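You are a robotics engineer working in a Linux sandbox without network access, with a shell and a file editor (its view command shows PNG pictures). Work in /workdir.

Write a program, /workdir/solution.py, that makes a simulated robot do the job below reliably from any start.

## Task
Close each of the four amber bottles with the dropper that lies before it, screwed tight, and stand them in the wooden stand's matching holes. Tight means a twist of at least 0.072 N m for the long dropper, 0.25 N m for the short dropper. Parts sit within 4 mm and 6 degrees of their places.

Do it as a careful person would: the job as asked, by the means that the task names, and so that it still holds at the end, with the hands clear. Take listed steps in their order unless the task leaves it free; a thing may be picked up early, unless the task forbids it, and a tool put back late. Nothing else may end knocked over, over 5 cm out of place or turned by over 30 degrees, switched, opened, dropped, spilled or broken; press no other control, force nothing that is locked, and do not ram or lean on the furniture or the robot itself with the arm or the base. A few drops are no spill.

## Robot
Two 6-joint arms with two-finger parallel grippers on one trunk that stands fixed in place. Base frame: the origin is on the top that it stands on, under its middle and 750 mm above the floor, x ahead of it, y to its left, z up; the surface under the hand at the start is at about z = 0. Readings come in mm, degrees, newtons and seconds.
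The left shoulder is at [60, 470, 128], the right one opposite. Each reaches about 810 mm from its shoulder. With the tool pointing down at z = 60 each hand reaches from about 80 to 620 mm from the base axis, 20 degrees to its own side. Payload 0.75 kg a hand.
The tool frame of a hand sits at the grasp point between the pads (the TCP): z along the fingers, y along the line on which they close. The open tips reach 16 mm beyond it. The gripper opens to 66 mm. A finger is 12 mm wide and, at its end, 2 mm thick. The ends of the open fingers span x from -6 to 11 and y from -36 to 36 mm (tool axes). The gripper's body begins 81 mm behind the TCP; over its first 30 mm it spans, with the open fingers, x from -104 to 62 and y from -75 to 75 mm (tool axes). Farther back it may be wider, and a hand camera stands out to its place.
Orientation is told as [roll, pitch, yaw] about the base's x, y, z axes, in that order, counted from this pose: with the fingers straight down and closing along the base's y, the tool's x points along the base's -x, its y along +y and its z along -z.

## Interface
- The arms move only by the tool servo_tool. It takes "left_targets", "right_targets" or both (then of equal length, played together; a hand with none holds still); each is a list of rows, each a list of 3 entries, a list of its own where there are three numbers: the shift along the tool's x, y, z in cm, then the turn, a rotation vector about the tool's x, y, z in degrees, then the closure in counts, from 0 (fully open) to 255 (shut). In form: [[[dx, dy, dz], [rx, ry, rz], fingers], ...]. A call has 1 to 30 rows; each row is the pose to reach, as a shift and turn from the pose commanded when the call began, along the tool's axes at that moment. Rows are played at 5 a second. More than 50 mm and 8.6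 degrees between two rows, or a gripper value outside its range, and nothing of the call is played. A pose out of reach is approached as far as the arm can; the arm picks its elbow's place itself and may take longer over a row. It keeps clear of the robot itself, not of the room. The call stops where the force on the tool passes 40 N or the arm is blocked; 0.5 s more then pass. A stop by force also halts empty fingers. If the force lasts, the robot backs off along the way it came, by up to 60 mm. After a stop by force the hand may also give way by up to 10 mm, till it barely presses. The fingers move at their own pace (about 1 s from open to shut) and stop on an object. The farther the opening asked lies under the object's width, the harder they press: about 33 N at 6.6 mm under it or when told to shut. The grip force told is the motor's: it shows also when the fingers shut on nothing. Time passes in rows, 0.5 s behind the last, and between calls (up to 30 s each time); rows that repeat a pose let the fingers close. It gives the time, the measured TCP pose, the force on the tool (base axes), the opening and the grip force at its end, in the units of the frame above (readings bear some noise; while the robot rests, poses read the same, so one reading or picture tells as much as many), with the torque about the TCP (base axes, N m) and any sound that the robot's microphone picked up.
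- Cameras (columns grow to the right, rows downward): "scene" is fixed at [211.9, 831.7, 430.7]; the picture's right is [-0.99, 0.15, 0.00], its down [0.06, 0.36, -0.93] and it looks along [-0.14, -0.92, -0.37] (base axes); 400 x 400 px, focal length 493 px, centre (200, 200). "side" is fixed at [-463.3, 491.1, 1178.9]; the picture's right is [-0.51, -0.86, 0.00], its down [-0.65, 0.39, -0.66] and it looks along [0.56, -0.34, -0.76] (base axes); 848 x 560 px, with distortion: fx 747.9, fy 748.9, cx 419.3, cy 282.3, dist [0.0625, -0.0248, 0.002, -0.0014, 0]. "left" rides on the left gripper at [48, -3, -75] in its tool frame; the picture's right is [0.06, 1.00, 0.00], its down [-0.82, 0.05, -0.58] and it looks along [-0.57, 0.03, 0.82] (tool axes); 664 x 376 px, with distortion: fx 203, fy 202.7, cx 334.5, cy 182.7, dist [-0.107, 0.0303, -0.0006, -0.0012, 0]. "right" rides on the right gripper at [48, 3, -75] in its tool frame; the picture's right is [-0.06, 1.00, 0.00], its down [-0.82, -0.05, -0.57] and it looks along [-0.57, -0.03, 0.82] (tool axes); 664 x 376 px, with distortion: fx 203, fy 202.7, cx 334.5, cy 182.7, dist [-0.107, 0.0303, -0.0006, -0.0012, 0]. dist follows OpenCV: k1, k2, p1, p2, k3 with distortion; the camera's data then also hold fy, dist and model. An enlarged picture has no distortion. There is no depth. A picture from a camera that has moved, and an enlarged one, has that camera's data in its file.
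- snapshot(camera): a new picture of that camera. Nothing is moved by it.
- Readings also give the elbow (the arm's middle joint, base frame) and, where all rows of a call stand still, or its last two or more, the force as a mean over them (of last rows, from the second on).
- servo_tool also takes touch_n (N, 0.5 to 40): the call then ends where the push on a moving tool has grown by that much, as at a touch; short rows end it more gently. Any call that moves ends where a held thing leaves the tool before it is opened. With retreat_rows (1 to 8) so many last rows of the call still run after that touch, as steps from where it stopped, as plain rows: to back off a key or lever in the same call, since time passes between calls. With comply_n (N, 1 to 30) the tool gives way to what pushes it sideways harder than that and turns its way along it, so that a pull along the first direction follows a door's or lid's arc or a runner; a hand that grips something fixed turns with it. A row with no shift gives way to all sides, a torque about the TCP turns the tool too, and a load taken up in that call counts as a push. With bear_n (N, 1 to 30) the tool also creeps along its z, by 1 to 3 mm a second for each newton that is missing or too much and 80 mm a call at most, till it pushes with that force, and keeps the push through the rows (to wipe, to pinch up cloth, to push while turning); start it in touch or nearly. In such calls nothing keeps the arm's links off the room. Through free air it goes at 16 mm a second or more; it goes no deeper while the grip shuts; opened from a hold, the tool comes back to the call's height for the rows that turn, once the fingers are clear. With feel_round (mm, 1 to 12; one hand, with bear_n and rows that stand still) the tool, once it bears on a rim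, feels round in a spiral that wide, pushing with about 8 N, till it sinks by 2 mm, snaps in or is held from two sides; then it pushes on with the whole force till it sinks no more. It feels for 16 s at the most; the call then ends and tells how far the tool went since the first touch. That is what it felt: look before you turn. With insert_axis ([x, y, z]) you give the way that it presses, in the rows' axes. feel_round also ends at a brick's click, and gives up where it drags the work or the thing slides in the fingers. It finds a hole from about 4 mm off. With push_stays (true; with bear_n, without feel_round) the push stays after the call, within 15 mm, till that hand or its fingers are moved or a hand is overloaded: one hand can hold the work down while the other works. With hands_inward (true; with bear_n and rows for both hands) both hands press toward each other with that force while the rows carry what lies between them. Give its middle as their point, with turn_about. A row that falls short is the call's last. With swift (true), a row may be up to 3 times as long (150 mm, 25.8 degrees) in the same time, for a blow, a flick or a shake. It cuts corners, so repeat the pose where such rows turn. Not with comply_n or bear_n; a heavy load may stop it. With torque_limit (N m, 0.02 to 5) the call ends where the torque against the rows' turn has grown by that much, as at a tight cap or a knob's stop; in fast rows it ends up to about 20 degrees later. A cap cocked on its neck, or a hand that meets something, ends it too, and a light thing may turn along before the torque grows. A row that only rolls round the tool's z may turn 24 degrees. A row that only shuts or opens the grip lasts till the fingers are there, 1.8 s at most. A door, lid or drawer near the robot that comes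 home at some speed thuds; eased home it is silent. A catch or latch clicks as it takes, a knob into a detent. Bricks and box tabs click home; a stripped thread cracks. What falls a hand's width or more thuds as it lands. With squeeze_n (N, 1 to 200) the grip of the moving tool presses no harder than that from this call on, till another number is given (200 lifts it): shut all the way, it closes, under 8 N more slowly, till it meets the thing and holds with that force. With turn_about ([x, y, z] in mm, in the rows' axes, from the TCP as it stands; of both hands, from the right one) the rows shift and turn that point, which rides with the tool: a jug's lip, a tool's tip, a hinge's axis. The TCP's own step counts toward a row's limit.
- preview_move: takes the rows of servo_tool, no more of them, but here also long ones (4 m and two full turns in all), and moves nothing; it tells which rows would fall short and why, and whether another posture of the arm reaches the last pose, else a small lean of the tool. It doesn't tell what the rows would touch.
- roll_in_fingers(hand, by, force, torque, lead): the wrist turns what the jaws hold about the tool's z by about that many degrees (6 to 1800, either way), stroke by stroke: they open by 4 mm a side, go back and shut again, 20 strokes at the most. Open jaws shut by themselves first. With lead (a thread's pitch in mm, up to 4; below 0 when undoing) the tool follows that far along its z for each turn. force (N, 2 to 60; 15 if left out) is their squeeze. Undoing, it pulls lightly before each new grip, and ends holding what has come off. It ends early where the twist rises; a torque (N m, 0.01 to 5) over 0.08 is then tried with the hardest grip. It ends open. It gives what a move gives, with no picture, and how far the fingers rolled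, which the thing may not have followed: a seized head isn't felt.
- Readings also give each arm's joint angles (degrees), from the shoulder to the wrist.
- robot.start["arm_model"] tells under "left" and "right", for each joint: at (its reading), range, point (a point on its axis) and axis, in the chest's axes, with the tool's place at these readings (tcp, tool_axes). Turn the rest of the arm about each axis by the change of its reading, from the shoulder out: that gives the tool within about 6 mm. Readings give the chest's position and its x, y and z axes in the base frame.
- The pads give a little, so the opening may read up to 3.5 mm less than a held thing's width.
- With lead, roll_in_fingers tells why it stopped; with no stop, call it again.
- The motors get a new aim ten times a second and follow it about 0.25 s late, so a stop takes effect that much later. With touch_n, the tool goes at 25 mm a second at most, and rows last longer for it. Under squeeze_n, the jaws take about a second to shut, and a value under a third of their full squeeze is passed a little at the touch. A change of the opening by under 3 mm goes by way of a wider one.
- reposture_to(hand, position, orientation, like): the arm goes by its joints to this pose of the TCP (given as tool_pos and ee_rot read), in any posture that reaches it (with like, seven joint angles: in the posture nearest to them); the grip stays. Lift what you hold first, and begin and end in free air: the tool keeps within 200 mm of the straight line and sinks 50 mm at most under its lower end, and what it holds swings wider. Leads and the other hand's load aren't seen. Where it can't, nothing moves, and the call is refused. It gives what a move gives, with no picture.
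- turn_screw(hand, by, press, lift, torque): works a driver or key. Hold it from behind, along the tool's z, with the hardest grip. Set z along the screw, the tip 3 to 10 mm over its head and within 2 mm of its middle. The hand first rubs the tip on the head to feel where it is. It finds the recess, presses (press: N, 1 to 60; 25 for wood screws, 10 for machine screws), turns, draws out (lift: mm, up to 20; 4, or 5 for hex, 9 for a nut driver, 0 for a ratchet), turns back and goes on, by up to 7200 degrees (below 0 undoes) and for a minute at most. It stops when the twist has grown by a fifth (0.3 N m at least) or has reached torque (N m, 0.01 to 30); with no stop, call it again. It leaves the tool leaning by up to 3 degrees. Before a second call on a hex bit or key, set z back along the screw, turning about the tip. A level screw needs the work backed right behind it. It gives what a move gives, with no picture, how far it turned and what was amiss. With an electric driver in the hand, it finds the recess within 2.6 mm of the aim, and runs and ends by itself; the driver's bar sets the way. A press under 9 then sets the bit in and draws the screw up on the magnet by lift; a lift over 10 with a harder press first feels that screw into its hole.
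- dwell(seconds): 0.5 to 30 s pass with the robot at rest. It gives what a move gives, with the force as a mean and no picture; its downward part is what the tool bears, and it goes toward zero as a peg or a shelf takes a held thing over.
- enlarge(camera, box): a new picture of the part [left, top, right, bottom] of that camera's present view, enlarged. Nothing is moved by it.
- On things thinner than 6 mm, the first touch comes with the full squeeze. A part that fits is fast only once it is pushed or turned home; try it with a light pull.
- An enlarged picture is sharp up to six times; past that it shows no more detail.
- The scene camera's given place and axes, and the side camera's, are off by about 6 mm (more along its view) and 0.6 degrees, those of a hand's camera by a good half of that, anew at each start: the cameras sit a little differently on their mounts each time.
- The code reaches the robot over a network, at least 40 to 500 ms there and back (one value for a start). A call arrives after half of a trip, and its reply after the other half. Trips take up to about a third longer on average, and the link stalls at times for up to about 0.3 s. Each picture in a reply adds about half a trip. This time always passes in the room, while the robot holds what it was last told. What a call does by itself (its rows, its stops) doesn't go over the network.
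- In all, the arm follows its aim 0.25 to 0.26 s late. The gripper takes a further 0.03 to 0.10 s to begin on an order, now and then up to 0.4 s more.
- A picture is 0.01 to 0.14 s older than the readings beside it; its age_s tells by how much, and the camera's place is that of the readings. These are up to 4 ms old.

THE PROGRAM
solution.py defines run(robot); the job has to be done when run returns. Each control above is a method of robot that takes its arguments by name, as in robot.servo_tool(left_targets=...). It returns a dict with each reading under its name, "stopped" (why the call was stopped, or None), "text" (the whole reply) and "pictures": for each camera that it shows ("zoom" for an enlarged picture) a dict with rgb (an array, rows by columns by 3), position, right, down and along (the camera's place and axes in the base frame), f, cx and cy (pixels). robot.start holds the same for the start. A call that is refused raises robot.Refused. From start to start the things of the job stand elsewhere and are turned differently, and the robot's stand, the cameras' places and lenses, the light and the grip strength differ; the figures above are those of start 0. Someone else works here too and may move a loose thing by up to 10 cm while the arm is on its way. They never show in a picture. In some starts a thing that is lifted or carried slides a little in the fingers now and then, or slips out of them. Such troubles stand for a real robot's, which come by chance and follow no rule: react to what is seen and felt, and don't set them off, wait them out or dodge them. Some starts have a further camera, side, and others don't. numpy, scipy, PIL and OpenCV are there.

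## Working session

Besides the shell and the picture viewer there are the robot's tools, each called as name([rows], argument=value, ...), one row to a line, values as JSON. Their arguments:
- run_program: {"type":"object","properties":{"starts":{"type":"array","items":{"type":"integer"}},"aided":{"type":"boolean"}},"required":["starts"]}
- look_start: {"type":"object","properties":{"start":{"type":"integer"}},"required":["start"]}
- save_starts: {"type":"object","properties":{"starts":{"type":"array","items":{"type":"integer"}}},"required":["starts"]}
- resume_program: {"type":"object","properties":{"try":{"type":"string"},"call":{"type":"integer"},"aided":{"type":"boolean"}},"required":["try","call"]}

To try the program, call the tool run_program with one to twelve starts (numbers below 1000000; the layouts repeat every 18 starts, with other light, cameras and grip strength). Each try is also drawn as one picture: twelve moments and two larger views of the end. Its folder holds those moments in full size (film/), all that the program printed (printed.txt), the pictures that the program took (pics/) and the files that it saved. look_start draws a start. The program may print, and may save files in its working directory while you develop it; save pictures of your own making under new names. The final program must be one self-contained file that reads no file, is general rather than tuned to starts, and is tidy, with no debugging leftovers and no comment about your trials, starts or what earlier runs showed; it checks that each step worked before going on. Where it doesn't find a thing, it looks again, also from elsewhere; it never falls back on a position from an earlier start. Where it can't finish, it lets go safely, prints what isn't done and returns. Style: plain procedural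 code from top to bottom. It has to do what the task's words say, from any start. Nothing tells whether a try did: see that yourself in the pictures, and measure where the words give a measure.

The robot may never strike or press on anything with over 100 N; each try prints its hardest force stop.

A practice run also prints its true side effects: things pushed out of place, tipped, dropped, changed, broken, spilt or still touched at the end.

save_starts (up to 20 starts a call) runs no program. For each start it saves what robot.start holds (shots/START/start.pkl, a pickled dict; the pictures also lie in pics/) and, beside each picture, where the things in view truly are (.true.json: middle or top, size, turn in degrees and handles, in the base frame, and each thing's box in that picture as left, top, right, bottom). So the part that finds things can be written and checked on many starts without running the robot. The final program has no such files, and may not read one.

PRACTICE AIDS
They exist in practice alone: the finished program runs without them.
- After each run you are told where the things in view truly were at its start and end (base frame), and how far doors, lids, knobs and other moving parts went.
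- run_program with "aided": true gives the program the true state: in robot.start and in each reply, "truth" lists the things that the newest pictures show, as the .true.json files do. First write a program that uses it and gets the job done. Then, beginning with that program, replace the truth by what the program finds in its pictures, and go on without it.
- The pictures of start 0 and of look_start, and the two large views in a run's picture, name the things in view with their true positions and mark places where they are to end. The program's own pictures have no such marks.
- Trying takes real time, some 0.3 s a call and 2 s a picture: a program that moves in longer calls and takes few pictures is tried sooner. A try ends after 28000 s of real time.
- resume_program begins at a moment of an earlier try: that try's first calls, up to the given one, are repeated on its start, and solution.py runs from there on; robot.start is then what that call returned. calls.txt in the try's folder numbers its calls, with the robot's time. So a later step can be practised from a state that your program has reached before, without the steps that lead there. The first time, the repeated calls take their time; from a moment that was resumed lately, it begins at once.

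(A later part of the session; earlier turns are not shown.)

```bash
cd /workdir && cat src/p3.py src/p4.py
```

```text
# ---------------------------------------------------------------- finding the things

# Poses of the left hand (x, y, z, azimuth, pitch, roll); the right hand's are their mirror images.
PARK = (250, 400, 260, -20, 90, 0)
WAIT = (255, 250, 210, -92, 0, 0)
VIEWPOINTS = [(190, 380, 290, 20, 90, 0), (190, 150, 230, -120, 30, 180), (260, 280, 280, 70, 90, 0),
              (190, 50, 280, 0, 75, 0), (170, 160, 230, -20, 60, 0), (290, 30, 250, -175, 90, 0),
              (160, 260, 250, 20, 90, 180), (250, 220, 220, -120, 45, 0)]


def own_pose(arm, x, y, z, azimuth, pitch, roll):
    return frame([x, y * arm.sign, z], pointing(azimuth * arm.sign, pitch, roll * arm.sign))


def park(arm):
    travel(arm, own_pose(arm, *PARK))


def stand_by(arm):
    """Takes an arm out of the other's way."""
    if not arm.load:
        park(arm)
    elif from_side(arm):
        glide(arm, own_pose(arm, *WAIT))


def get_ready(robot):
    start = robot.start
    world.robot, world.things, world.stand, world.far_edge = robot, [], None, 400
    world.arms = [SimpleNamespace(name=name, sign=sign, offset=np.zeros(6), fitted=np.zeros(12),
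                                  side=np.zeros(6), grip=0, load=None) for name, sign in (('left', 1), ('right', -1))]
    for arm in world.arms:
        arm.shoulder = np.add(start['chest position'], start['arm_model'][arm.name]['point'][1])
    note(start)
    for arm in world.arms:
        picture = start['pictures'][arm.name]
        arm.mount = arm.rough_mount = arm.told_mount = inv(tool(arm)) @ camera_frame(picture)
        arm.lens = np.array([[picture['f'], 0, picture['cx']],
                             [0, picture.get('fy', picture['f']), picture['cy']], [0, 0, 1]])
        arm.distortion = np.array(picture.get('dist', np.zeros(5)), float)
        arm.size = np.array(picture['rgb'].shape[1::-1])
        swing(arm, own_pose(arm, *PARK))


def learn_table(arm, views):
    """Notes how the bare table looks to this camera."""
    def usual(name):
        values = []
        for view in views:
            rows, columns = np.mgrid[:view.bright.shape[0] // 2:8, :view.bright.shape[1]:8].reshape(2, -1)
            places = np.array([on_level(view, spot, 0) for spot in np.c_[columns, rows]])
            bare = (np.abs(places[:, 0] - 240) < 130) & (np.abs(places[:, 1] - 120) < 300)
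            values.append(getattr(view, name)[rows[bare], columns[bare]])
        return np.median(np.concatenate(values))

    arm.table_bright, arm.table_amber, arm.table_red = usual('bright'), usual('amber'), usual('red')


def survey():
    """Looks over the table from many sides; calibrates both arms on the bottles and caps seen."""
    marks = []
    for arm in world.arms:
        views, tips = [], []
        for i, viewpoint in enumerate(VIEWPOINTS):
            swing(arm, own_pose(arm, *viewpoint))
            views.append(look(arm, WIDE))
            if i in (2, 5, 6):
                tips.append(look(arm, FINGERTIPS))
        swing(arm, own_pose(arm, *PARK))
        locate_camera(arm, tips)
        learn_table(arm, views)
        arm.views = views
    waiting = [view for arm in world.arms for view in arm.views]
    for view in waiting:
        view.count = len(blobs(view))
    for view in sorted(waiting, key=lambda view: (-view.arm.sign, -view.count)):
        view.pose = forward(view.arm, view.read + view.arm.offset) @ view.arm.mount
        match(blobs(view), marks)
        if any(len(mark.blobs) > 1 for mark in marks):
            adjust([mark for mark in marks if len(mark.blobs) > 1])
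    return marks


def standing(place):
    return frame([place[0], place[1], 0])


def lying(place, azimuth, stem=SHORT_STEM):
    """The pose of a cap with its middle at a place and its stem along an azimuth; its x points up."""
    dip = 5 if stem == LONG_STEM else 0
    axes = turn(azimuth * Z) @ turn((dip - 90) * Y)
    return frame([place[0], place[1], radius_of('cap') + dip / 4], axes) @ frame(-15 * Z)


def middle_of(thing):
    return carry(thing.pose, (15 if thing.kind == 'cap' else height_of(thing.kind) / 2) * Z)


def top_of(bottle):
    """How tall a bottle is, with its dropper if that is on it."""
    return height_of(bottle.kind) + (height_of('cap') - RESTING if bottle.dropper else 0)


def cap_on(bottle, pose):
    """The pose of the cap on a bottle that has the given pose."""
    return pose @ frame((height_of(bottle.kind) - (SCREWED if bottle.tight else RESTING)) * Z)


def nearer_arm(place):
    return min(world.arms, key=lambda arm: norm(place - arm.shoulder))


def go_see(arm, place):
    """Takes a hand to where its camera has a place on the table in clear view."""
    for pitch in (70, 80, 90, 100, 110, 60, 50, 40):
        axes = pointing(bearing(place - arm.shoulder), pitch)
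        pose = frame(place - axes[:, 2] * (210 - place[2]) / -axes[2, 2], axes)
        if within_reach(arm, pose, 5) and norm((carry(pose, -HAND * Z) - arm.shoulder)[:2]) > 170:
            break
    travel(arm, pose)


def find_lying(view, place):
    """The pose of the cap that lies near a place, whichever way it points, and how well it fits."""
    scored = [(slide_onto(view, 'cap', lying(place, azimuth), 20)[1], azimuth) for azimuth in range(0, 360, 15)]
    azimuth = max(scored)[1]
    return max((fit_shape(view, 'cap', lying(place, way), [2, 10, 10, 10, 2], span=20)
                for way in (azimuth, azimuth + 180)), key=lambda fit: fit[1])


def inspect(arm, family, place):
    """Looks closely at what may be a bottle or a dropper. None if it is neither."""
    go_see(arm, place)
    if family == 'cap':
        pose, share = find_lying(look_at(arm, [place], 42), place)
        thing = SimpleNamespace(kind='cap', pose=pose, on_table=True, missing=False, stem=0)
        if share > 0.55:
            view = look_at(arm, carry(pose, [[0, 0, 0], [0, 0, -LONG_STEM]]), 15)
            thing.longish = stem_contrast(view, pose, SHORT_STEM + 8, LONG_STEM - 10)
            dbg('stem', 1000 * thing.longish, 1000 * stem_contrast(view, pose, 5, 25))
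    else:
        kinds = ('large',) if family == 'large' else ('slim', 'squat')
        view = look_at(arm, carry(standing(place), [[0, 0, 0], [0, 0, height_of(kinds[0])]]), 38)
        fits = [fit_shape(view, kind, standing(place), [10, 10, 1.5, 0.3, 0.3], span=25) for kind in kinds]
        (pose, share), kind = max(zip(fits, kinds), key=lambda pair: pair[0][1])
        thing = SimpleNamespace(kind=kind, pose=pose, on_table=True, missing=False, dropper=None, tight=False,
                                placed=False, slimmish=fits[0][1] - fits[-1][1])
        dbg('slimmish', thing.slimmish)
    dbg('inspect', arm.name, family, place, middle_of(thing), share, check(thing))
    return thing if share > (0.55 if family == 'cap' else 0.45) else None


def find_things():
    """Finds the bottles and droppers and pairs them in the order in which they stand in their row."""
    found = {'large': [], 'small': [], 'cap': []}
    wanted = {'large': 1, 'small': 3, 'cap': 4}
    for _ in range(3):
        marks = survey()
        while True:
            due = [mark for family in wanted for mark in sorted(
                (mark for mark in marks if mark.family == family and all(
                    norm((mark.place - middle_of(thing))[:2]) > 30 for thing in found[family])),
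                key=lambda mark: -len(mark.blobs))[:wanted[family] - len(found[family])]]
            if not due:
                break
            mark = max(due, key=lambda mark: mark.place[1])
            marks = [rest for rest in marks if rest is not mark]
            arm = nearer_arm(mark.place)
            park(other(arm))
            thing = inspect(arm, mark.family, mark.place)
            if thing and all(norm(middle_of(thing) - middle_of(known)) > 15 for known in found[mark.family]):
                found[mark.family].append(thing)
                world.things.append(thing)
        for arm in world.arms:
            park(arm)
        if all(len(found[family]) == wanted[family] for family in wanted):
            break
    else:
        raise Trouble('not all bottles and droppers were found')
    world.far_edge = max([380] + [middle_of(thing)[0] + 45 for thing in world.things])
    slim = max(found['small'], key=lambda thing: thing.slimmish)
    long = max(found['cap'], key=lambda thing: thing.longish)
    for thing in found['small']:
        thing.kind = 'slim' if thing is slim else 'squat'
    for thing in found['cap']:
        thing.stem = LONG_STEM if thing is long else SHORT_STEM
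    for thing in world.things:
        thing.name = f'{thing.kind} bottle' if thing.kind != 'cap' else 'long dropper' if thing is long else 'short dropper'
    bottles = found['large'] + sorted(found['small'], key=lambda thing: (thing is not slim, -thing.pose[1, 3]))
    droppers = sorted(found['cap'], key=lambda thing: (thing is not long, -middle_of(thing)[1]))
    return list(zip(bottles, droppers))


def find_again(thing):
    """Searches the table for a thing that is no longer where it was, beginning where it was last."""
    family = 'small' if thing.kind in ('slim', 'squat') else thing.kind
    free = [arm for arm in world.arms if not arm.load]
    known = [middle_of(rest) for rest in world.things if rest is not thing and rest.on_table
             and (rest.kind == 'cap') == (thing.kind == 'cap')]
    last = np.r_[np.clip(middle_of(thing)[:2], [100, -200], [380, 480]), 10]
    places = sorted((np.array([x, y, 10]) for x in (140, 320) for y in (-150, 50, 230, 410)),
                    key=lambda place: norm(place - last))
    for place in [last] + places:
        arm = min(free, key=lambda arm: norm(place - arm.shoulder))
        stand_by(other(arm))
        go_see(arm, place)
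        for blob in sorted(blobs(look(arm, WIDE)), key=lambda blob: norm(blob.place - last)):
            if blob.family == family and all(norm((blob.place - rest)[:2]) > 25 for rest in known):
                seen = inspect(arm, family, blob.place)
                if seen and all(norm(middle_of(seen) - rest) > 15 for rest in known):
                    thing.pose, thing.on_table, thing.missing = seen.pose, True, False
                    return
    raise Trouble(f'the {thing.name} is nowhere to be seen')


def find_stand(arm):
    """Finds the wooden stand on the arm's own side of the table."""
    for x, y, z in ((330, 300, 280), (280, 180, 280), (330, 420, 280), (220, 300, 280)):
        travel(arm, own_pose(arm, x, y, z, 0, 90, 0))
        view = look(arm, WIDE)
        pose = place_stand(view, tool(arm)[:3, 3])
        if pose is not None:
            pose, length = fit_stand(look_at(arm, carry(pose, [-STAND, STAND]), 15), pose)
            dbg('stand', pose[:3, 3], bearing(pose[:3, 0]), length)
            if length > 300:
                world.stand = pose
                return
    raise Trouble('the stand was not found')


# ---------------------------------------------------------------- keeping clear

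def hand_points(arm, opening):
    """Points on the gripper and on what it holds, in the tool frame."""
    points = [[x * (4.7 + 0.17 * back), side * (opening / 2 + out * (3 + 0.53 * back)), TIPS - back]
              for back in (0, 10, 20, 35, 50, 65, 80) for x in (-1, 1) for side in (-1, 1) for out in (0, 1)]
    for xs, ys, zs in (((-22, 22), range(-75, 76, 25), (-81, -105)), ((36, 62), (-15, 15), (-60, -90)),
                       ((-104, -65), (-21, 21), (-105, -145)), ((-30, 30), (-35, 35), (-150, -HAND))):
        points += [[x, y, z] for x in xs for y in ys for z in zs]
    if arm.load and arm.load.kind == 'cap':
        points += list(carry(arm.hold, [-arm.load.stem * Z, height_of('cap') * Z]))
    elif arm.load:
        points += list(carry(arm.hold, radius_of(arm.load.kind) * np.array([X, Y, -X, -Y])))
    return np.array(points)


def posts(skip=None):
    """What stands on the table, as upright cylinders: x, y, radius and top."""
    found = [[0, 0, 58, 70], [-15, 0, 40, 900]] + [[*arm.shoulder[:2], 85, 170] for arm in world.arms]
    for thing in world.things:
        if thing is skip or not thing.on_table:
            continue
        if thing.kind == 'cap':
            found += [[*carry(thing.pose, along * Z)[:2], 10.5, 21] for along in (8, 20, 32)]
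            found += [[*carry(thing.pose, -along * Z)[:2], 4, 14] for along in np.arange(5, thing.stem, 8)]
        else:
            found.append([*thing.pose[:2, 3], radius_of(thing.kind), thing.pose[2, 3] + top_of(thing)])
    return np.array(found)


def clearance(arm, poses, opening, skip=None):
    """How near the hand comes to the things, to the other hand and to the cluttered back of the table."""
    points = np.vstack([carry(pose, hand_points(arm, opening)) for pose in poses])
    cylinders = posts(skip)
    beside = norm(points[:, None, :2] - cylinders[:, :2], axis=2) - cylinders[:, 2]
    nearest = np.maximum(beside, points[:, 2:] - cylinders[:, 3]).min()
    left = points[points[:, 1] > -90]
    for behind, height in ((0, 130), (15, 185), (65, 300)):
        nearest = np.maximum(world.far_edge + behind - left[:, 0], left[:, 2] - height).min(initial=nearest)
    mate = carry(tool(other(arm)), hand_points(other(arm), other(arm).width))
    return min(nearest, norm(points[::3, None] - mate, axis=2).min() - 15)


def travel(arm, pose):
    """Moves through free air, by way of a high pose near the shoulder if the direct way is not clear."""
    start, end = arm.read + arm.offset, joints_for(arm, pose)
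    if np.abs(end - start).max() < 1.5:
        return

    def high(q):
        return np.array([q[0], -4, 84, q[3], np.clip(q[4] + (q[1] + q[2] - 80) * np.cos(np.radians(q[3])), 25, 120), q[5]])

    routes, gaps = [[start, end], [start, high((start + end) / 2), end], [start, high(start), high(end), end]], []
    for route in routes:
        path = [q for a, b in zip(route, route[1:]) for q in np.linspace(a, b, 12)]
        gaps.append(min(clearance(arm, [forward(arm, q) for q in path[1:-1]], arm.width), 15))
        if gaps[-1] == 15:
            break
    dbg('travel', arm.name, np.array(gaps), start, end, when=gaps[0] < 15)
    swing(arm, *[forward(arm, q) for q in routes[int(np.argmax(gaps))][1:]])


# ---------------------------------------------------------------- picking up and putting down

PINCH_OPENING = 38


def grasp_pose(thing, plan):
    """The tool's pose for pinching a thing from above: a bottle's neck or cap, or a dropper's collar."""
    lean = np.radians(plan.lean)
    if thing.kind == 'cap':
        point, azimuth = carry(thing.pose, COLLAR / 2 * Z), bearing(-thing.pose[:3, 2]) + plan.swerve
        depth = (6.8 - 4.7 * np.sin(lean)) / np.cos(lean)
    else:
        point = carry(thing.pose, (height_of(thing.kind) - (4 if thing.dropper else 6.5)) * Z)
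        azimuth, depth = plan.outward + plan.swerve, 6
    return frame(point, pointing(azimuth, 90 - plan.lean)) @ frame((depth - TIPS) * Z)


def lift_for(thing):
    """How far a thing must be raised to pass over the others."""
    return 25 + max([60] + [top_of(rest) for rest in world.things
                            if rest is not thing and rest.on_table and rest.kind != 'cap' and not rest.placed])


def plan_grasp(arm, thing):
    """The swerve and lean that leave the most room round the hand, with their merit; None if out of reach."""
    plans, outward = [], bearing(thing.pose[:3, 3] - arm.shoulder)
    swerves, cost = ((0, -14, 14), 0.8) if thing.kind == 'cap' else (range(-150, 151, 15), 0.01)
    for swerve in swerves:
        for lean in (0, 10, 20, 30):
            plan = SimpleNamespace(outward=outward, swerve=swerve, lean=lean)
            pose = grasp_pose(thing, plan)
            if within_reach(arm, pose, 3) and within_reach(arm, raised(pose, lift_for(thing) + 10), 3):
                room = clearance(arm, [pose], PINCH_OPENING, skip=thing)
                plan.merit = min(room, 18) - 0.15 * lean - cost * abs(swerve)
                plans.append(plan)
    return max(plans, key=lambda plan: plan.merit, default=None)


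def sight(arm, thing):
    """Takes the pose of a thing on the table anew from a close picture."""
    if thing.kind == 'cap':
        kind, spread = 'cap', [2, 6, 6, 6, 1.5]
        guess = lying(middle_of(thing), bearing(-thing.pose[:3, 2]), thing.stem)
    elif thing.dropper:
        kind, spread, guess = 'cap', [6, 6, 2, 0.5, 0.5], cap_on(thing, frame(thing.pose[:3, 3]))
    else:
        kind, spread, guess = thing.kind, [6, 6, 2, 0.3, 0.3], standing(thing.pose[:3, 3])
    view = look_at(arm, carry(guess, [[0, 0, 0], [0, 0, height_of(kind)]]), radius_of(kind) + 14)
    pose, share = fit_shape(view, kind, guess, spread, span=14)
    if kind != thing.kind:
        pose = pose @ inv(cap_on(thing, np.eye(4)))
    dbg('sight', thing.kind, share, pose[:3, 3] - thing.pose[:3, 3], check(thing, pose))
    if share < (0.55 if kind == 'cap' else 0.4):
        thing.missing = True
        raise Trouble(f'the {thing.name} is not where it was')
    thing.pose = pose


def centred(hold, height):
    """A round thing's pose in the tool frame after flat fingers have closed on it at a height on its axis."""
    axis = unit(hold[:3, 2] * [1, 0, 1])
    return frame(carry(hold, height * Z) * [1, 0, 1], np.c_[np.cross(Y, axis), Y, axis]) @ frame(-height * Z)


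def grip(arm, thing, pose, height):
    """Shuts the fingers on a thing that has the given pose, at a height on its axis."""
    arm.load, arm.hold, thing.on_table = thing, centred(inv(tool(arm)) @ pose, height), False
    fingers(arm, 0)
    dbg('gripped', arm.name, arm.width)


def let_go(arm, opening=PINCH_OPENING):
    arm.load = None
    fingers(arm, opening)


def held(arm):
    return tool(arm) @ arm.hold


def from_side(arm):
    """Whether the arm holds a bottle by its body."""
    return bool(arm.load) and arm.load.kind != 'cap' and abs(arm.hold[0, 2]) > 0.8


def sight_held(arm):
    """Takes the pose of the bottle in a hand anew if it has slid in the fingers."""
    kind, guess = arm.load.kind, held(arm)
    ends = [[0, 0, 0], [0, 0, height_of(kind)]]
    view = look_at(arm, carry(guess, ends), radius_of(kind) + 8)
    pivot = height_of(kind) - (BELOW_LIP[kind] if from_side(arm) else 5)
    pose, share = fit_shape(view, kind, guess, [1.5, 0.5, 2, 1, 2], pivot=pivot)
    dbg('held', arm.name, share, (inv(guess) @ pose)[:3, 3], turn_of((inv(guess) @ pose)[:3, :3]), check(arm.load, guess), check(arm.load, pose))
    if share > 0.45 and norm(carry(pose, ends) - carry(guess, ends), axis=1).max() > 4:
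        arm.hold = inv(tool(arm)) @ pose


def pick(arm, thing):
    """Picks a thing up from the table and lifts it over the others."""
    plan = plan_grasp(arm, thing)
    dbg('pick', arm.name, thing.kind, plan.swerve, plan.lean, plan.merit)
    grasp = grasp_pose(thing, plan)
    travel(arm, raised(grasp, lift_for(thing)))
    if thing.kind == 'cap' or thing.dropper:
        fingers(arm, PINCH_OPENING)
        glide(arm, raised(grasp, 55))
        sight(arm, thing)
    else:
        fingers(arm, OPEN)
        glide(arm, frame(max(30 - 1.5 * plan.lean, 0) * unit(grasp[:3, 0] * [1, 1, 0])) @ raised(grasp, 45))
        sight(arm, thing)
        fingers(arm, PINCH_OPENING)
    grasp = grasp_pose(thing, plan)
    over = raised(grasp, 40 if thing.kind != 'cap' and thing.dropper else 24)
    glide(arm, over)
    settle(arm, over, 2)
    if glide(arm, raised(grasp, 0.3), stride=10) > 6:
        thing.missing = True
        raise Trouble(f'something is in the way of the fingers at the {thing.name}')
    settle(arm, grasp)
    dbg('at grasp', (inv(grasp) @ tool(arm))[:3, 3], check(thing))
    grip(arm, thing, thing.pose, COLLAR / 2 if thing.kind == 'cap' else height_of(thing.kind) - 6)
    glide(arm, raised(grasp, lift_for(thing)), stride=20)


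def upright(arm, place, height, azimuth):
    """The tool pose that holds a bottle upright with its point at `height` on a place."""
    lean = np.degrees(np.arctan2(-arm.hold[0, 2], -arm.hold[2, 2]))
    return frame(place, pointing(azimuth, 90 - lean)) @ frame(-carry(arm.hold, height * Z))


def set_down(arm):
    """Puts the held thing on a free spot that both hands reach."""
    thing, cylinders = arm.load, posts()
    spots = [np.array([x, y, 0]) for x in range(150, 311, 20) for y in range(-60, 41, 20)
             if all(norm([x, y] - mate.shoulder[:2]) < 530 for mate in world.arms)]
    spot = max(spots, key=lambda spot: min((norm(cylinders[:, :2] - spot[:2], axis=1) - cylinders[:, 2]).min(), 80)
               - norm(spot - [220, -10, 0]) / 20)

    def on_spot():
        if thing.kind == 'cap':
            return lying(spot - thing.stem / 2 * X, 0, thing.stem) @ inv(arm.hold)
        return upright(arm, spot, 0, bearing(spot - arm.shoulder))

    travel(arm, raised(on_spot(), lift_for(thing)))
    if thing.kind != 'cap':
        sight_held(arm)
    glide(arm, raised(on_spot(), 12))
    for _ in range(4):
        if glide(arm, raised(on_spot(), min(tool(arm)[2, 3] - on_spot()[2, 3], 2) - 5), stride=5) > 2.5:
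            break
    dbg('set down', held(arm)[:3, 3] - spot, check(thing, held(arm)))
    thing.pose, thing.on_table = held(arm) if thing.kind == 'cap' else standing(held(arm)[:3, 3]), True
    let_go(arm)
    glide(arm, raised(tool(arm), 70), stride=20)
```

```bash
cd /workdir && cat src/p5.py; cat dev/wrap.py; cat dev/build.sh; cat dev/x2.py
```

```text
# ---------------------------------------------------------------- closing a bottle

BELOW_LIP = {'large': 43, 'slim': 39, 'squat': 39}  # where the holder grips
STROKE = 120  # the hand's roll to either side
TIGHT = 0.32  # N m: the greater twist asked for, and the wrist's own friction on top


def station(worker):
    """Where a bottle's lip is while it is being closed."""
    return np.array([250, 50 * worker.sign, 200])


def with_y(pose, way):
    """The same pose of a round thing, turned about its axis so that its y is nearest to `way`."""
    across = unit(np.cross(way, pose[:3, 2]))
    return frame(pose[:3, 3], np.c_[across, np.cross(pose[:3, 2], across), pose[:3, 2]])


def side_grasp(holder, kind, pose):
    """The holder's pose round the body of a bottle."""
    pose = with_y(pose, own_pose(holder, *WAIT)[:3, 1])
    return pose @ frame((height_of(kind) - BELOW_LIP[kind]) * Z, turn(90 * Y))


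def present(holder):
    """Brings the bottle in the holder's hand to the station, upright."""
    foot = frame(station(other(holder)) - height_of(holder.load.kind) * Z)
    glide(holder, with_y(foot, own_pose(holder, *WAIT)[:3, 1]) @ inv(holder.hold))


def hand_over(worker, holder):
    """The holder takes the bottle's body from the side while the worker holds its neck."""
    bottle, lip = worker.load, station(worker)
    kind = bottle.kind
    travel(holder, own_pose(holder, *WAIT))
    fingers(holder, OPEN)
    travel(worker, upright(worker, lip, height_of(kind), bearing(lip - worker.shoulder)))
    pose = held(worker)
    for back, spread in ((70, [5, 5, 5, 2, 2]), (30, [1.5, 3, 1.5, 0.5, 0.5])):
        glide(holder, side_grasp(holder, kind, pose) @ frame(-back * Z))
        view = look_at(holder, carry(pose, [[0, 0, 0], [0, 0, height_of(kind)]]), radius_of(kind) + 14)
        pose, share = fit_shape(view, kind, with_y(pose, tool(holder)[:3, 1]), spread, span=12 if back > 50 else 0)
        dbg('side', share, pose[:3, 3] - held(worker)[:3, 3], check(bottle, pose))
        if share < 0.3:
            raise Trouble(f'the {holder.name} hand does not see the {bottle.name}')
    grasp = side_grasp(holder, kind, pose)
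    glide(holder, grasp, stride=15)
    settle(holder, grasp, 1.5)
    lip = height_of(kind) * Z
    world.mismatch = world.mismatch_above = carry(held(worker), lip) - carry(pose, lip)
    grip(holder, bottle, pose, height_of(kind) - BELOW_LIP[kind])
    let_go(worker)
    glide(worker, raised(tool(worker), 45))
    stand_by(holder)


def presented(holder):
    """The pose of the holder's bottle as the worker must take it, since the two arms' errors differ."""
    return frame(world.mismatch) @ held(holder)


def over_neck(worker, pose, kind, gap):
    """The worker's pose that holds the dropper on a bottle's axis, its collar `gap` over the lip."""
    cap = with_y(pose, pointing(-20 * worker.sign, 0, 180)[:, 1]) @ frame((height_of(kind) + gap) * Z)
    return cap @ inv(worker.hold)


def line_up(worker, holder, length, first):
    """Measures where the stem is beside the bottle's axis, corrects for it and tells how far off it was.

    Each hand's camera tells that across its own line of sight, so the errors of the two arms drop out.
    `length` is how much of the stem is in view. The first look also tells how the dropper leans in
    the fingers, the later one how high the lip is.
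    """
    kind, cap, axis = holder.load.kind, held(worker), held(holder)[:3, 2]
    ends, lip = carry(cap, [[0, 0, -3], [0, 0, -length]]), height_of(kind) * Z
    ways, gaps = [axis], [[0, 0]]
    for arm, shift, spread, reach in ((holder, -world.mismatch, 1.5, 13), (worker, np.zeros(3), 5, 1.5)):
        guess = with_y(frame(shift) @ presented(holder), tool(arm)[:3, 1])
        view = look_at(arm, np.vstack([ends + shift, carry(guess, lip - 36 * Z)]), radius_of(kind) + 4)
        bottle, share = fit_shape(view, kind, guess, [0.05, spread, spread, 0.02, 0.02], span=12 * (arm is worker))
        stem, clearness = fit_stem(view, ends + shift, 0.15 * length if first else 0.4, reach)
        eye, mouth = view.pose[:3, 3], carry(bottle, lip)
        ways.append(unit(np.cross(axis, mouth - eye)))
        gaps.append((stem - mouth) @ ways[-1])
        dbg(' stem', arm.name, share, float(clearness), gaps[-1], (inv(guess) @ bottle)[:3, 3])
        if share < 0.12 or (arm is holder and clearness < 0.35):
            raise Trouble('the stem and the neck are not seen clearly')
    upper, lower = np.linalg.solve(ways, gaps).T
    if first:
        lean = np.degrees(np.cross(cap[:3, 2], unit(axis * (length - 3) + upper - lower)))
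        worker.hold = worker.hold @ frame(-3 * Z, turn(lean @ cap[:3, :3])) @ frame(3 * Z)
    error = ends[0] - upper - carry(presented(holder), lip)
    rise = np.linalg.lstsq(np.c_[axis, eye - mouth], eye - ends[0] + upper, rcond=None)[0][0] + error @ axis
    world.mismatch = world.mismatch + error + ((0 if first else np.clip(rise, -10, 10)) - error @ axis) * axis
    dbg('line up', upper, lower, 'rise', rise, world.mismatch, collar_gap(worker, holder), true_gap())
    return max(norm(upper), norm(lower))


def collar_gap(worker, holder):
    return (inv(presented(holder)) @ held(worker))[2, 3] - height_of(holder.load.kind)


def seat(worker, holder):
    """Lowers the collar over the neck. If it stays on the lip, slides it round in a spiral till it drops."""
    kind = holder.load.kind
    goal = over_neck(worker, presented(holder), kind, 4)
    glide(worker, goal, stride=8)
    settle(worker, goal, 0.8)
    dbg('over lip', collar_gap(worker, holder), true_gap())
    glide(worker, over_neck(worker, presented(holder), kind, -RESTING - 1), stride=4)
    for i in range(1, 26):
        dbg(' seat', i, collar_gap(worker, holder), (inv(presented(holder)) @ held(worker))[:2, 3], true_gap())
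        if collar_gap(worker, holder) < -5.5:
            return
        aside = frame(0.8 * np.sqrt(i) * turn(200 * np.sqrt(i) * Z)[:, 0])
        glide(worker, over_neck(worker, aside @ presented(holder), kind, collar_gap(worker, holder) - 0.3))
    raise Trouble('the collar does not go over the neck')


def insert(worker, holder):
    """Lowers the dropper's stem into the bottle and leaves its cap resting on the neck."""
    bottle, dropper = holder.load, worker.load
    kind, stem = bottle.kind, dropper.stem
    stand_by(holder)
    sight_held(holder)
    if tool(worker)[2, 0] < 0.5:
        travel(worker, own_pose(worker, 250, 150, 260, -20, 90, 0))
    travel(worker, over_neck(worker, frame(station(worker) - height_of(kind) * Z), kind, stem + 30))
    present(holder)
    for gap, length, first in ((stem + 15, stem - 9, True), (24, 16, False)):
        for _ in range(4):
            goal = over_neck(worker, presented(holder), kind, gap)
            glide(worker, goal, stride=12)
            if collar_gap(worker, holder) > gap + 7:
                raise Trouble('the stem has met the lip')
            settle(worker, goal, 1.5)
            if line_up(worker, holder, length, first) < 2.5:
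                break
        else:
            raise Trouble('the stem does not line up with the neck')
    seat(worker, holder)
    glide(worker, over_neck(worker, presented(holder), kind, -RESTING), stride=4)
    dbg('down', collar_gap(worker, holder), true_gap())
    bottle.dropper = dropper
    let_go(worker)
    glide(worker, tool(worker) @ frame(-40 * Z), stride=15)
    dbg('released', true_gap())
    glide(worker, raised(tool(worker), 60))


def over_cap(worker, holder, angle, height=0):
    """The worker's pose from above, `height` over its place round the collar, its last joint at an angle."""
    cap = cap_on(holder.load, presented(holder))
    azimuth = bearing(cap[:3, 3] - worker.shoulder) - angle - worker.offset[5]
    return with_y(cap, pointing(azimuth)[:, 1]) @ frame((2 + TIPS + height) * Z, DOWN)


def reach_over(worker, holder):
    """Takes the worker's open hand over the neck of the bottle that the holder presents."""
    present(holder)
    world.mismatch = world.mismatch_above
    if tool(worker)[2, 0] > 0.5:
        glide(worker, over_cap(worker, holder, STROKE * worker.sign, 55))
    else:
        travel(worker, over_cap(worker, holder, np.clip(worker.read[5], -STROKE, STROKE), 55))


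def sight_cap(worker, holder):
    """Takes the place of the cap on the held bottle anew. Tells by how much it is cocked."""
    guess = cap_on(holder.load, presented(holder))
    view = look_at(worker, carry(guess, [[0, 0, 0], [0, 0, height_of('cap')]]), 20)
    seen, share = fit_shape(view, 'cap', guess, [3, 3, 3, 3, 3], pivot=COLLAR / 2, span=12)
    cocked = angle_between(seen[:3, 2], guess[:3, 2])
    dbg('cap', share, carry(seen, COLLAR / 2 * Z) - carry(guess, COLLAR / 2 * Z), cocked, check(holder.load.dropper, seen), true_gap())
    if share < 0.4:
        holder.load.dropper.missing, holder.load.dropper = True, None
        raise Trouble(f'the dropper is not on the {holder.load.name}')
    world.mismatch = world.mismatch + carry(seen, COLLAR / 2 * Z) - carry(guess, COLLAR / 2 * Z)
    return cocked


def pinch_collar(worker, holder, angle, squeeze):
    """Takes a new, well centred grip on the collar, with the last joint at an angle."""
    fingers(worker, PINCH_OPENING)
    roll(worker, angle)
    glide(worker, over_cap(worker, holder, angle, 45))
    cocked = sight_cap(worker, holder)
    goal = over_cap(worker, holder, angle)
    glide(worker, goal, stride=15)
    settle(worker, goal, 1.0)
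    extra_look(worker, holder)
    fingers(worker, 0, squeeze)
    return cocked


def twist(arm):
    """The mean twist that a resting hand keeps up about its axis."""
    return np.mean([-tool(arm)[:3, 2] @ note(world.robot.dwell(seconds=0.5))[arm.name + '_torque'] for _ in range(4)])


def screw(worker, holder):
    """Turns the cap down from above, stroke by stroke, till it bears the twist that is asked for."""
    reach_over(worker, holder)
    turned = 0
    for _ in range(5):
        pinch_collar(worker, holder, -STROKE, 15)
        reply = roll(worker, STROKE, pace=9, press=2.5, torque_limit=0.1)
        turned += worker.read[5] + STROKE
        dbg('stroke', turned, reply[worker.name + '_torque'][2], worker.width, true_gap())
        if reply['stopped']:
            break
    for _ in range(3):
        pinch_collar(worker, holder, -STROKE, 200)
        for _ in range(10):
            reply = roll(worker, worker.read[5] + 2, pace=1)
            dbg(' tighten', worker.read[5], reply[worker.name + '_torque'][2], worker.width, reply[worker.name + '_grasp_force'], true_gap())
            if reply[worker.name + '_torque'][2] > TIGHT and twist(worker) > TIGHT:
                after_tight(worker, holder)
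                holder.load.tight = True
                return
    raise Trouble(f'the {holder.load.name} does not get tight')


def take_back(worker, holder):
    """The worker takes the bottle from above, and the holder draws away."""
    bottle = holder.load
    fingers(worker, PINCH_OPENING)
    roll(worker, 0)
    goal = over_cap(worker, holder, 0)
    glide(worker, goal)
    settle(worker, goal, 1.5)
    grip(worker, bottle, presented(holder), height_of(bottle.kind) - 5)
    let_go(holder, OPEN)
    glide(holder, tool(holder) @ frame(-60 * Z), stride=20)
    glide(holder, own_pose(holder, *WAIT))
    sight_held(worker)


# ---------------------------------------------------------------- the stand

def put_in_stand(arm, hole):
    """Stands the held bottle in a hole of the stand."""
    bottle = arm.load

    def floor():
        return carry(world.stand, [HOLES[hole][1], 0, HOLE_FLOOR])

    def over_hole(height):
        return upright(arm, floor() + height * Z, 0, bearing(world.stand[:3, 0]))

    clear = 20 + max([50] + [top_of(rest) for rest in world.things if rest.kind != 'cap' and rest.placed])
    travel(arm, over_hole(clear))
    for height in (70, 30):
        glide(arm, over_hole(height))
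        pose, length = fit_stand(look_at(arm, [floor() + 18 * Z], 65), world.stand)
        dbg('stand', pose[:3, 3] - world.stand[:3, 3], length)
        if length < 100:
            glide(arm, over_hole(clear))
            find_stand(arm)
            raise Trouble('the stand has moved')
        world.stand = pose
    glide(arm, over_hole(24), stride=10)
    settle(arm, over_hole(24), 0.8)
    dbg('over hole', true_foot(bottle, hole))
    for height, slack in ((9, 4), (-3, 9)):
        short = glide(arm, over_hole(height), stride=4)
        dbg('down', short, true_foot(bottle, hole))
        if short > slack:
            raise Trouble(f'the {bottle.name} has not gone into its hole')
    bottle.pose, bottle.on_table, bottle.placed = frame(floor()), True, True
    let_go(arm)
    glide(arm, over_hole(55), stride=15)
    sight(arm, bottle)
    dbg('stood', bottle.pose[:3, 3] - floor(), true_foot(bottle, hole))
    glide(arm, over_hole(clear))


# ---------------------------------------------------------------- the job

def choose_worker(bottle, dropper):
    """The hand that has more room at both parts; the right one if even, since it also serves the stand."""
    def merit(arm):
        on_bottle, on_dropper = plan_grasp(arm, bottle), plan_grasp(arm, dropper)
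        if on_dropper is None:
            return -1000
        return min(on_dropper.merit, on_bottle.merit if on_bottle else 0, 12) + 3 * (arm.name == 'right')

    return max(world.arms, key=merit)


def next_step(bottle, dropper, hole):
    """Does the one step that is due, going by where the bottle and its dropper are."""
    right = world.arms[1]
    carrier = next((arm for arm in world.arms if arm.load is bottle), None)
    if bottle.missing:
        find_again(bottle)
    elif dropper.missing:
        find_again(dropper)
    elif carrier is None:
        arm = right if bottle.tight else choose_worker(bottle, dropper)
        if plan_grasp(arm, bottle) is None:
            arm = other(arm)
        stand_by(other(arm))
        pick(arm, bottle)
    elif not from_side(carrier):
        if bottle.tight and carrier is right:
            put_in_stand(right, hole)
        elif bottle.tight or plan_grasp(carrier, dropper) is None:
            set_down(carrier)
        else:
            hand_over(carrier, other(carrier))
    elif bottle.dropper:
        screw(other(carrier), carrier)
        take_back(other(carrier), carrier)
    elif other(carrier).load:
        insert(other(carrier), carrier)
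    else:
        stand_by(carrier)
        pick(other(carrier), dropper)


def draw_back():
    """Parts the hands and takes them clear after a step has failed."""
    for arm in sorted(world.arms, key=from_side):
        if arm.load is None or (arm.load is other(arm).load and not from_side(arm)):
            level = abs(tool(arm)[2, 2]) < 0.5
            let_go(arm, max(arm.width, OPEN if level else PINCH_OPENING))
            if level:
                glide(arm, tool(arm) @ frame(-45 * Z), stride=15)
                continue
        if not from_side(arm):
            glide(arm, raised(tool(arm), np.clip(330 - tool(arm)[2, 3], 0, 110)), stride=15)


def run(robot):
    get_ready(robot)
    pairs = find_things()
    find_stand(world.arms[1])
    for hole, (bottle, dropper) in enumerate(pairs):
        dbg('=====', hole, bottle.kind)
        troubles = 0
        while not bottle.placed:
            try:
                next_step(bottle, dropper, hole)
            except Trouble as trouble:
                print(trouble)
                dbg('TROUBLE', trouble)
                troubles += 1
                if troubles > 1:
                    return
                draw_back()
    for arm in world.arms:
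        park(arm)


# ======== DEV WRAPPER (not part of the final program) ========
import pickle as _pk, os as _os, json as _js, glob as _gl, time as _tm, traceback as _tb
class _Proxy:
    def __init__(s, robot, old=None, upto=0, folder=None):
        s._r = robot; s.Refused = getattr(robot, 'Refused', Exception); s.log = []; s.old = old; s.upto = upto
        s.start = old[0][2] if old else robot.start
        s.log.append(('start', {}, s.start))
    def __getattr__(s, name):
        def call(**kw):
            n = len(s.log)
            if s.old and n <= s.upto:
                if s.old[n][0] != name: raise SystemExit(f'replay mismatch at {n}: {s.old[n][0]} vs {name}')
                s.log.append(s.old[n]); r = dict(s.old[n][2])
                if 'pictures' in r: r['pictures'] = {k: dict(p, rgb=cv2.imdecode(p['rgb'], 1)) for k, p in r['pictures'].items()}
                return r
            if s._r is None: raise SystemExit('end of replay')
            r = getattr(s._r, name)(**kw)
            c = {k: v for k, v in r.items() if k != 'pictures'}
            if r.get('pictures'): c['pictures'] = {k: dict(p, rgb=cv2.imencode('.png', p['rgb'])[1]) for k, p in r['pictures'].items()}
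            s.log.append((name, kw, c))
            if name == 'servo_tool' and r['stopped']: dbg('STOP', r['stopped'][:150])
            for l in r['text'].split('\n'):
                if 'sound' in l or 'heard' in l: dbg('SOUND', l[:150])
            _watch(r)
            return r
        return call
_D = dict(file=None, t0=_tm.time())
def dbg(*a, when=True):
    if not when: return
    p = _D['proxy']; clock = next((e[2]['clock'] for e in p.log[::-1] if 'clock' in e[2]), 0)
    with np.printoptions(precision=1, suppress=True, linewidth=200):
        print(f'[{len(p.log)-1} {clock:.0f}s]', *[round(x, 2) if isinstance(x, float) else x for x in a], file=_D['file'], flush=True)
def truth(word):
    p = _D['proxy']
    for e in p.log[::-1]:
        if e[2].get('truth') is not None: return [t for t in e[2]['truth'] if word in t['name']]
    return []
_fit0 = fit_shape
def fit_shape(view, kind, guess, spread, pivot=None, span=0):
    pose, share = _fit0(view, kind, guess, spread, pivot, span)
    pts = contour(kind, (inv(pose) @ view.pose)[:3, 3])[0]
    _D.setdefault('fits', []).append((view.n, kind, pixels(view, carry(pose, pts)), share))
    return pose, share
_look0 = look
def look(arm, box):
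    v = _look0(arm, box); v.n = len(_D['proxy'].log) - 1; return v
def view_of(n):
    p = _D['proxy']; name, kw, r = p.old[n]; pic = dict(r['pictures']['zoom']); pic['rgb'] = cv2.imdecode(pic['rgb'], 1)
    keep = world.robot; world.robot = SimpleNamespace(enlarge=lambda **k: dict(pictures=dict(zoom=pic)))
    v = _look0(world.arms[kw['camera'] == 'right'], kw['box']); world.robot = keep; v.n = n; v.rgb = pic['rgb']; return v
def all_truth(word):
    p = _D['proxy']; return list({tuple(t['centre']): t for e in (p.old or p.log) for t in e[2].get('truth') or [] if word in t['name']}.values())
def check(thing, pose=None):
    pose = thing.pose if pose is None else pose; cap = thing.kind == 'cap'
    T = [t for t in truth('dropper') if ('bottle' in t['name']) != cap]
    if not T: return ''
    def mid(t): return carry(pose, ((39.6 - t['size'][2] / 2) if cap else t['size'][2] / 2) * Z)
    t = min(T, key=lambda t: norm(mid(t) - t['centre'])); e = mid(t) - t['centre']
    return f"<{t['name'][:5]} err {e.round(1)} tilt {angle_between(pose[:3, 2], Z):.1f}/{t['tilt']}" + (f" az {bearing(-pose[:3, 2]):.1f}/{(t['yaw'] + 270) % 360 - 180}>" if cap and t['tilt'] > 45 else '>')
def _lifted():
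    T = [t for t in truth('dropper') if t['centre'][2] > 100]
    return next((t for t in T if 'bottle' in t['name']), None), next((t for t in T if 'bottle' not in t['name']), None)
def true_gap():
    b, d = _lifted()
    if not b or not d: return '<none>'
    g = d['centre'][2] + d['size'][2] / 2 - 39.6 - b['centre'][2] - b['size'][2] / 2
    return f"<gap {g:.1f} xy {np.subtract(d['centre'], b['centre'])[:2]} tilt {d['tilt']}/{b['tilt']} yaw {(b['yaw'] - d['yaw']) % 360:.0f}>"
def true_foot(bottle, hole):
    S = truth('stand'); T = truth('dropper bottle')
    if not S or not T: return '<none>'
    f = np.array(S[0]['centre']) * [1, 1, 0] - turn(S[0]['yaw'] * Z)[:, 0] * HOLES[hole][1] + HOLE_FLOOR * Z
    t = min(T, key=lambda t: norm((t['centre'] - f)[:2]))
    return f"<foot {t['centre'] - f - t['size'][2] / 2 * Z} tilt {t['tilt']}>"
def _watch(r):
    old = _D.setdefault('at', {})
    for t in r.get('truth') or []:
        if 'dropper' in t['name'] or 'stand' in t['name']:
            key = (t['name'], t['size'][2]); near = old.setdefault(key, [])
            if t['centre'][2] < t['size'][2] / 2 + 2 and (t['centre'][2] < 16 or 'bottle' in t['name']) and all(norm(np.subtract(t['centre'], c)) > 8 for c in near):
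                near.append(t['centre']); dbg('  T', t['name'], t['centre'], t['yaw'], t.get('tilt'), when=len(_D['proxy'].log) > 46)
_run0 = run
def run(robot):
    old, upto = None, 0
    if _RESUME: old, upto = _pk.load(open(f'/workdir/runs/{_RESUME[0]}/log.pkl', 'rb')), _RESUME[1]
    _D['proxy'] = p = _Proxy(robot, old, upto); _D['file'] = open('dbg.txt', 'w') if robot else None
    try: _run0(p)
    except Exception: dbg(_tb.format_exc()); print(_tb.format_exc()[-600:])
    finally:
        if robot: _pk.dump(p.log, open('log.pkl', 'wb')); _pk.dump(_D.get('fits', []), open('fits.pkl', 'wb')); dbg('real', _tm.time() - _D['t0'])
#!/bin/bash
# build.sh [extra.py] ; RESUME="('run',n)" for resume ; FINAL=1 for the clean program
cd /workdir
if [ -n "$FINAL" ]; then cat src/p[0-9].py | grep -v '^ *dbg(' > solution.py; else
{ cat src/p[0-9].py $1; echo "_RESUME = ${RESUME:-None}"; cat dev/wrap.py; } > solution.py; fi
python3 -m py_compile solution.py

def extra_look(worker, holder):
    guess = cap_on(holder.load, presented(holder))
    view = look_at(worker, carry(guess, [[0, 0, 0], [0, 0, height_of('cap')]]), 20)
    seen, share = fit_shape(view, 'cap', guess, [2, 2, 2, 2, 2], pivot=COLLAR / 2, span=5)
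    dbg('  near', share, carry(inv(tool(worker)) @ seen, COLLAR / 2 * Z), carry(inv(tool(worker)) @ guess, COLLAR / 2 * Z))

def after_tight(worker, holder):
    dbg('TIGHT', twist(worker), true_gap())
    if holder.load.kind == 'squat': return
    for i in range(6):
        r = roll(worker, worker.read[5] + 2, pace=1)
        dbg('  more', worker.read[5], r[worker.name + '_torque'][2], r[holder.name + '_torque'][2], worker.width, true_gap())
        if worker.width < 19.3: break

_seat0 = seat
def seat(worker, holder):
    keep = world.mismatch
    if holder.load.kind != 'squat':
        for off in ([2.0, 0, 0], [-1, -2.2, 0]):
            world.mismatch = keep + off; dbg('OFFSET', off)
            try: _seat0(worker, holder)
            except Trouble as t: dbg(t)
            glide(worker, raised(tool(worker), 16), stride=6)
    world.mismatch = keep; dbg('OFFSET none')
    _seat0(worker, holder)
```

```bash
cd /workdir && sed -n 55,135p src/p2.py; cat dev/off.py dev/grab.py dev/sub.py dev/show.py; cat /tmp/r6.py
```

```text
                a, b = (out[k] * (away * np.cos(angle) - r[i]) + up[k] * (eye[2] - z[i]) for k in (i - 1, i))
                if a * b < 0:
                    part = a / (a - b)
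                    rows.append([r[i], z[i], angle, out[i - 1] + part * (out[i] - out[i - 1]),
                                 up[i - 1] + part * (up[i] - up[i - 1])])
    radius, height, angle, outward, upward = np.array(rows).T
    angle = angle + np.arctan2(eye[1], eye[0])
    points = np.c_[radius * np.cos(angle), radius * np.sin(angle), height]
    normals = unit(np.c_[outward * np.cos(angle), outward * np.sin(angle), upward])
    rays = ((points + 0.3 * normals)[:, None]
            + unit(points - eye)[:, None] * np.linspace(-z[-1], z[-1], 161)[:, None])
    free = np.all(norm(rays[..., :2], axis=2) >= np.interp(rays[..., 2], z, r, 0, 0), axis=1)
    return points[free], normals[free]


# ---------------------------------------------------------------- pictures

WIDE = [70, 0, 594, 296]
FINGERTIPS = [215, 85, 455, 220]
# How a thing shows from afar: the height of its patch's middle, and the patch's least and greatest area.
PATCHES = {'cap': (8, 300, 1050), 'small': (25, 420, 1750), 'large': (55, 1750, 6500)}


def camera_frame(picture):
    axes = np.array([picture['right'], picture['down'], picture['along']]).T
    return frame(picture['position'], Rotation.from_matrix(axes).as_matrix())


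def look(arm, box):
    """An enlarged picture from a hand's camera, with its brightness and its amber tint."""
    picture = world.robot.enlarge(camera=arm.name, box=[float(edge) for edge in box])['pictures']['zoom']
    arm.read = joints_for(arm, camera_frame(picture) @ inv(arm.told_mount))
    rgb = cv2.GaussianBlur(picture['rgb'].astype(np.float32), (0, 0), 0.7)
    total = rgb.sum(axis=2) + 30
    return SimpleNamespace(arm=arm, read=arm.read, pose=tool(arm) @ arm.mount, f=picture['f'],
                           centre=np.array([picture['cx'], picture['cy']]) - 0.5, bright=rgb.mean(axis=2),
                           amber=(rgb[..., 0] - rgb[..., 2]) / total, red=(rgb[..., 0] - rgb[..., 1]) / total)


def look_at(arm, points, margin):
    """A picture enlarged so that it just holds the points and `margin` mm round them."""
    local = carry(inv(tool(arm) @ arm.mount), points)
    local = np.vstack([local + margin * way for way in (X, -X, Y, -Y)])
    local[:, 2] = np.maximum(local[:, 2], 0.4 * norm(local[:, :2], axis=1))
    spots = cv2.projectPoints(local, np.zeros(3), np.zeros(3), arm.lens, arm.distortion)[0][:, 0]
    half = np.maximum(np.ptp(spots, axis=0) / 2, 32)
    middle = np.clip((spots.min(axis=0) + spots.max(axis=0)) / 2, 0, arm.size)
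    return look(arm, np.r_[np.maximum(middle - half, 0), np.minimum(middle + half, arm.size)])


def pixels(view, points):
    local = carry(inv(view.pose), points)
    return local[..., :2] / np.maximum(local[..., 2:], 1) * view.f + view.centre


def on_level(view, spot, height):
    """The point at a given height that a pixel shows."""
    ray = view.pose[:3, :3] @ np.r_[(spot - view.centre) / view.f, 1]
    return view.pose[:3, 3] + ray * (height - view.pose[2, 3]) / min(ray[2], -1e-6)


def sample(image, spots):
    return map_coordinates(image, [spots[..., 1], spots[..., 0]], order=1, mode='nearest')


def in_picture(view, spots, border=3):
    return np.all((spots > border) & (spots < np.array(view.bright.shape[::-1]) - 1 - border), axis=-1)


def cover(view, kind):
    """How much each pixel looks like a cap or like a bottle: about 1 on it and 0 beside it."""
    tint = view.amber - view.arm.table_amber
    if kind == 'cap':
        return np.clip(1.25 - view.bright / (0.6 * view.arm.table_bright), 0, 1) * np.clip(2.5 - tint / 0.06, 0, 1)
    return np.clip(tint / 0.13, 0, 1) * np.clip(view.bright / (0.15 * view.arm.table_bright) - 1, 0, 1)


def wooden(view):
    """Which pixels are redder than amber glass."""
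    tint = view.amber - view.arm.table_amber
    return (tint > 0.08) & (view.red - view.arm.table_red > 0.44 * tint)
# off.py: offline access to calibrated views of a run.  G,views = load(run)
import sys,pickle,io,contextlib,os,numpy as np,cv2
np.set_printoptions(precision=1,suppress=True,linewidth=200)
def program():
    G={'__name__':'sol'}; exec(compile(open('/workdir/solution.py').read(),'solution.py','exec'),G); return G
def load(run,G=None,upto=44):
    G=G or program(); log=pickle.load(open(f'/workdir/runs/{run}/log.pkl','rb'))
    G['_D']['proxy']=p=G['_Proxy'](None,log,upto); G['_D']['file']=io.StringIO()
    cache=f'/workdir/runs/{run}/world.pkl'; W=G['world']
    if os.path.exists(cache): W.__dict__.update(pickle.load(open(cache,'rb'))); W.robot=p
    else:
        G['get_ready'](p); G['survey']()
        for a in W.arms: a.views=None
        pickle.dump({k:v for k,v in W.__dict__.items() if k!='robot'},open(cache,'wb'))
    G['_D']['file']=None; G['_D']['fits']=[]
    return G,log
def at(G,log,n):
    "state after call n; returns the view if it is a picture"
    G['_D']['proxy'].log=log[:n+1]
    G['note'](next(e[2] for e in log[n::-1] if 'left_ee_rot' in e[2]))
    return G['view_of'](n) if log[n][0]=='enlarge' else None
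def draw(v,*sets):
    im=np.ascontiguousarray((255*(v.rgb[...,::-1]/255.)**.6).astype('uint8'))
    for uv,c in zip(sets,[(0,255,0),(255,0,255),(0,255,255),(255,255,0)]):
        for u in np.atleast_2d(uv): cv2.circle(im,tuple(np.clip(u+.5,-1e4,1e4).astype(int).tolist()),1,c,-1)
    return im
def outline(G,v,kind,pose):
    P=G['contour'](kind,(np.linalg.inv(pose)@v.pose)[:3,3])[0]; return G['pixels'](v,G['carry'](pose,P))[::3]
def cases(pattern,*fns):
    import glob
    for f in sorted(glob.glob(f'/workdir/runs/{pattern}/cases.pkl')):
        for c in pickle.load(open(f,'rb')):
            if c.fn in fns:
                c.rgb=cv2.imdecode(c.png,1); rgb=cv2.GaussianBlur(c.rgb.astype(np.float32),(0,0),.7); t=rgb.sum(2)+30
                c.bright=rgb.mean(2); c.amber=(rgb[...,0]-rgb[...,2])/t; c.red=(rgb[...,0]-rgb[...,1])/t; c.lab=f'{c.run[:3]}/{c.run[9:]} {c.n}'
                yield c
def fresh():
    G={'__name__':'sol','dbg':lambda *a,**k:0}; exec(compile(''.join(open(f'/workdir/src/p{i}.py').read() for i in range(1,6)),'src','exec'),G); return G
# grab.py RUN SOL : replays RUN with dev/SOL and stores every fit's inputs in runs/RUN/cases.pkl
import sys,io,pickle,numpy as np,copy,contextlib
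from types import SimpleNamespace as S
run=sys.argv[1]; G={'__name__':'sol'}; exec(compile(open('/workdir/dev/'+sys.argv[2]).read(),'s','exec'),G)
log=pickle.load(open(f'/workdir/runs/{run}/log.pkl','rb'))
G['_D']['proxy']=p=G['_Proxy'](None,log,len(log)-1); G['_D']['file']=io.StringIO(); W=G['world']; C=[]
def keep(view,fn,**k):
    a=view.arm; o=G['other'](a)
    arm=lambda a:S(name=a.name,table_bright=a.table_bright,table_amber=a.table_amber,table_red=a.table_red,tool=G['tool'](a),held=G['held'](a) if a.load else None,kind=a.load.kind if a.load else None,width=a.width)
    C.append(S(run=run,n=view.n,fn=fn,png=log[view.n][2]['pictures']['zoom']['rgb'],pose=view.pose,f=view.f,centre=view.centre,arm=arm(a),mate=arm(o),truth=G['truth'](''),**k))
f0,s0=G['fit_shape'],G['fit_stand']
def f(view,kind,guess,spread,pivot=None,span=0,**k):
    r=f0(view,kind,guess,spread,pivot,span,**k); keep(view,sys._getframe(1).f_code.co_name,kind=kind,guess=guess,got=r,first=sys._getframe(1).f_locals.get('first')); return r
def s(view,guess):
    r=s0(view,guess); keep(view,'stand',guess=guess,got=r,hole=sys._getframe(1).f_locals.get('hole')); return r
G['fit_shape'],G['fit_stand']=f,s
try:
    with contextlib.redirect_stdout(io.StringIO()): G['_run0'](p)
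except SystemExit as e: print(e)
pickle.dump(C,open(f'/workdir/runs/{run}/cases.pkl','wb')); print(run,len(C))
def sub(path, *pairs):
    path='/workdir/'+path; s=open(path).read()
    for a,b in pairs:
        if isinstance(a,tuple):
            i=s.index(a[0]); k=s.index(a[1],i) if a[1] else len(s); s=s[:i]+b+s[k:]
        else:
            assert s.count(a)==1,(path,a,s.count(a))
            s=s.replace(a,b)
    open(path,'w').write(s)
# show.py RUN n1,n2,.. [cols] [scale]  -> pics/m1.png with fitted contours ; RUN:n also allowed
import sys,pickle,cv2,numpy as np,functools; sys.path.insert(0,'/workdir/dev')
from mont import mont
@functools.cache
def load(run): return pickle.load(open(f'/workdir/runs/{run}/log.pkl','rb')), pickle.load(open(f'/workdir/runs/{run}/fits.pkl','rb'))
def pic(run,n,fits=None):
    log,F=load(run); p=list(log[n][2]['pictures'].values())[0]
    im=np.ascontiguousarray((255*(cv2.imdecode(p['rgb'],1)[...,::-1]/255.)**.6).astype('uint8')); lab=f'{run[-7:]} {n} {log[n][1]["camera"]}'
    for m,k,uv,sh in (F if fits is None else fits):
        if m==n:
            lab+=f' {k} {sh:.2f}'
            for u in uv[::3]: cv2.circle(im,tuple(np.clip(u+.5,-1e4,1e4).astype(int).tolist()),1,(0,255,0) if k!='cap' else (255,0,255),-1)
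    return im,lab
if __name__=='__main__':
    run=sys.argv[1]; items=[]
    for t in sys.argv[2].split(','):
        if ':' in t: run,t=t.split(':')
        a,_,b=t.partition('-')
        items+=[pic(run,n) for n in range(max(1,int(a)),min(int(b or a)+1,len(load(run)[0]))) if load(run)[0][n][2].get('pictures')]
    mont([i[0] for i in items],int(sys.argv[3]) if len(sys.argv)>3 else 3,'/workdir/pics/m1.png',float(sys.argv[4]) if len(sys.argv)>4 else .7,[i[1] for i in items])
import re,glob,sys
for f in sorted(glob.glob(f'runs/{sys.argv[1]}_start*/dbg.txt')):
    route='direct';o=''
    for l in open(f):
        if '=====' in l: kind=l.split()[-1]; route='direct'
        if 'set down' in l: route='relay'
        if 'over hole' in l: o=l.split('hole')[1].strip(); k=0
        if re.search(r'\] down .*foot',l) and o: print(f[9:17],kind,route,o,l.split('down')[1].strip()); o=''
```

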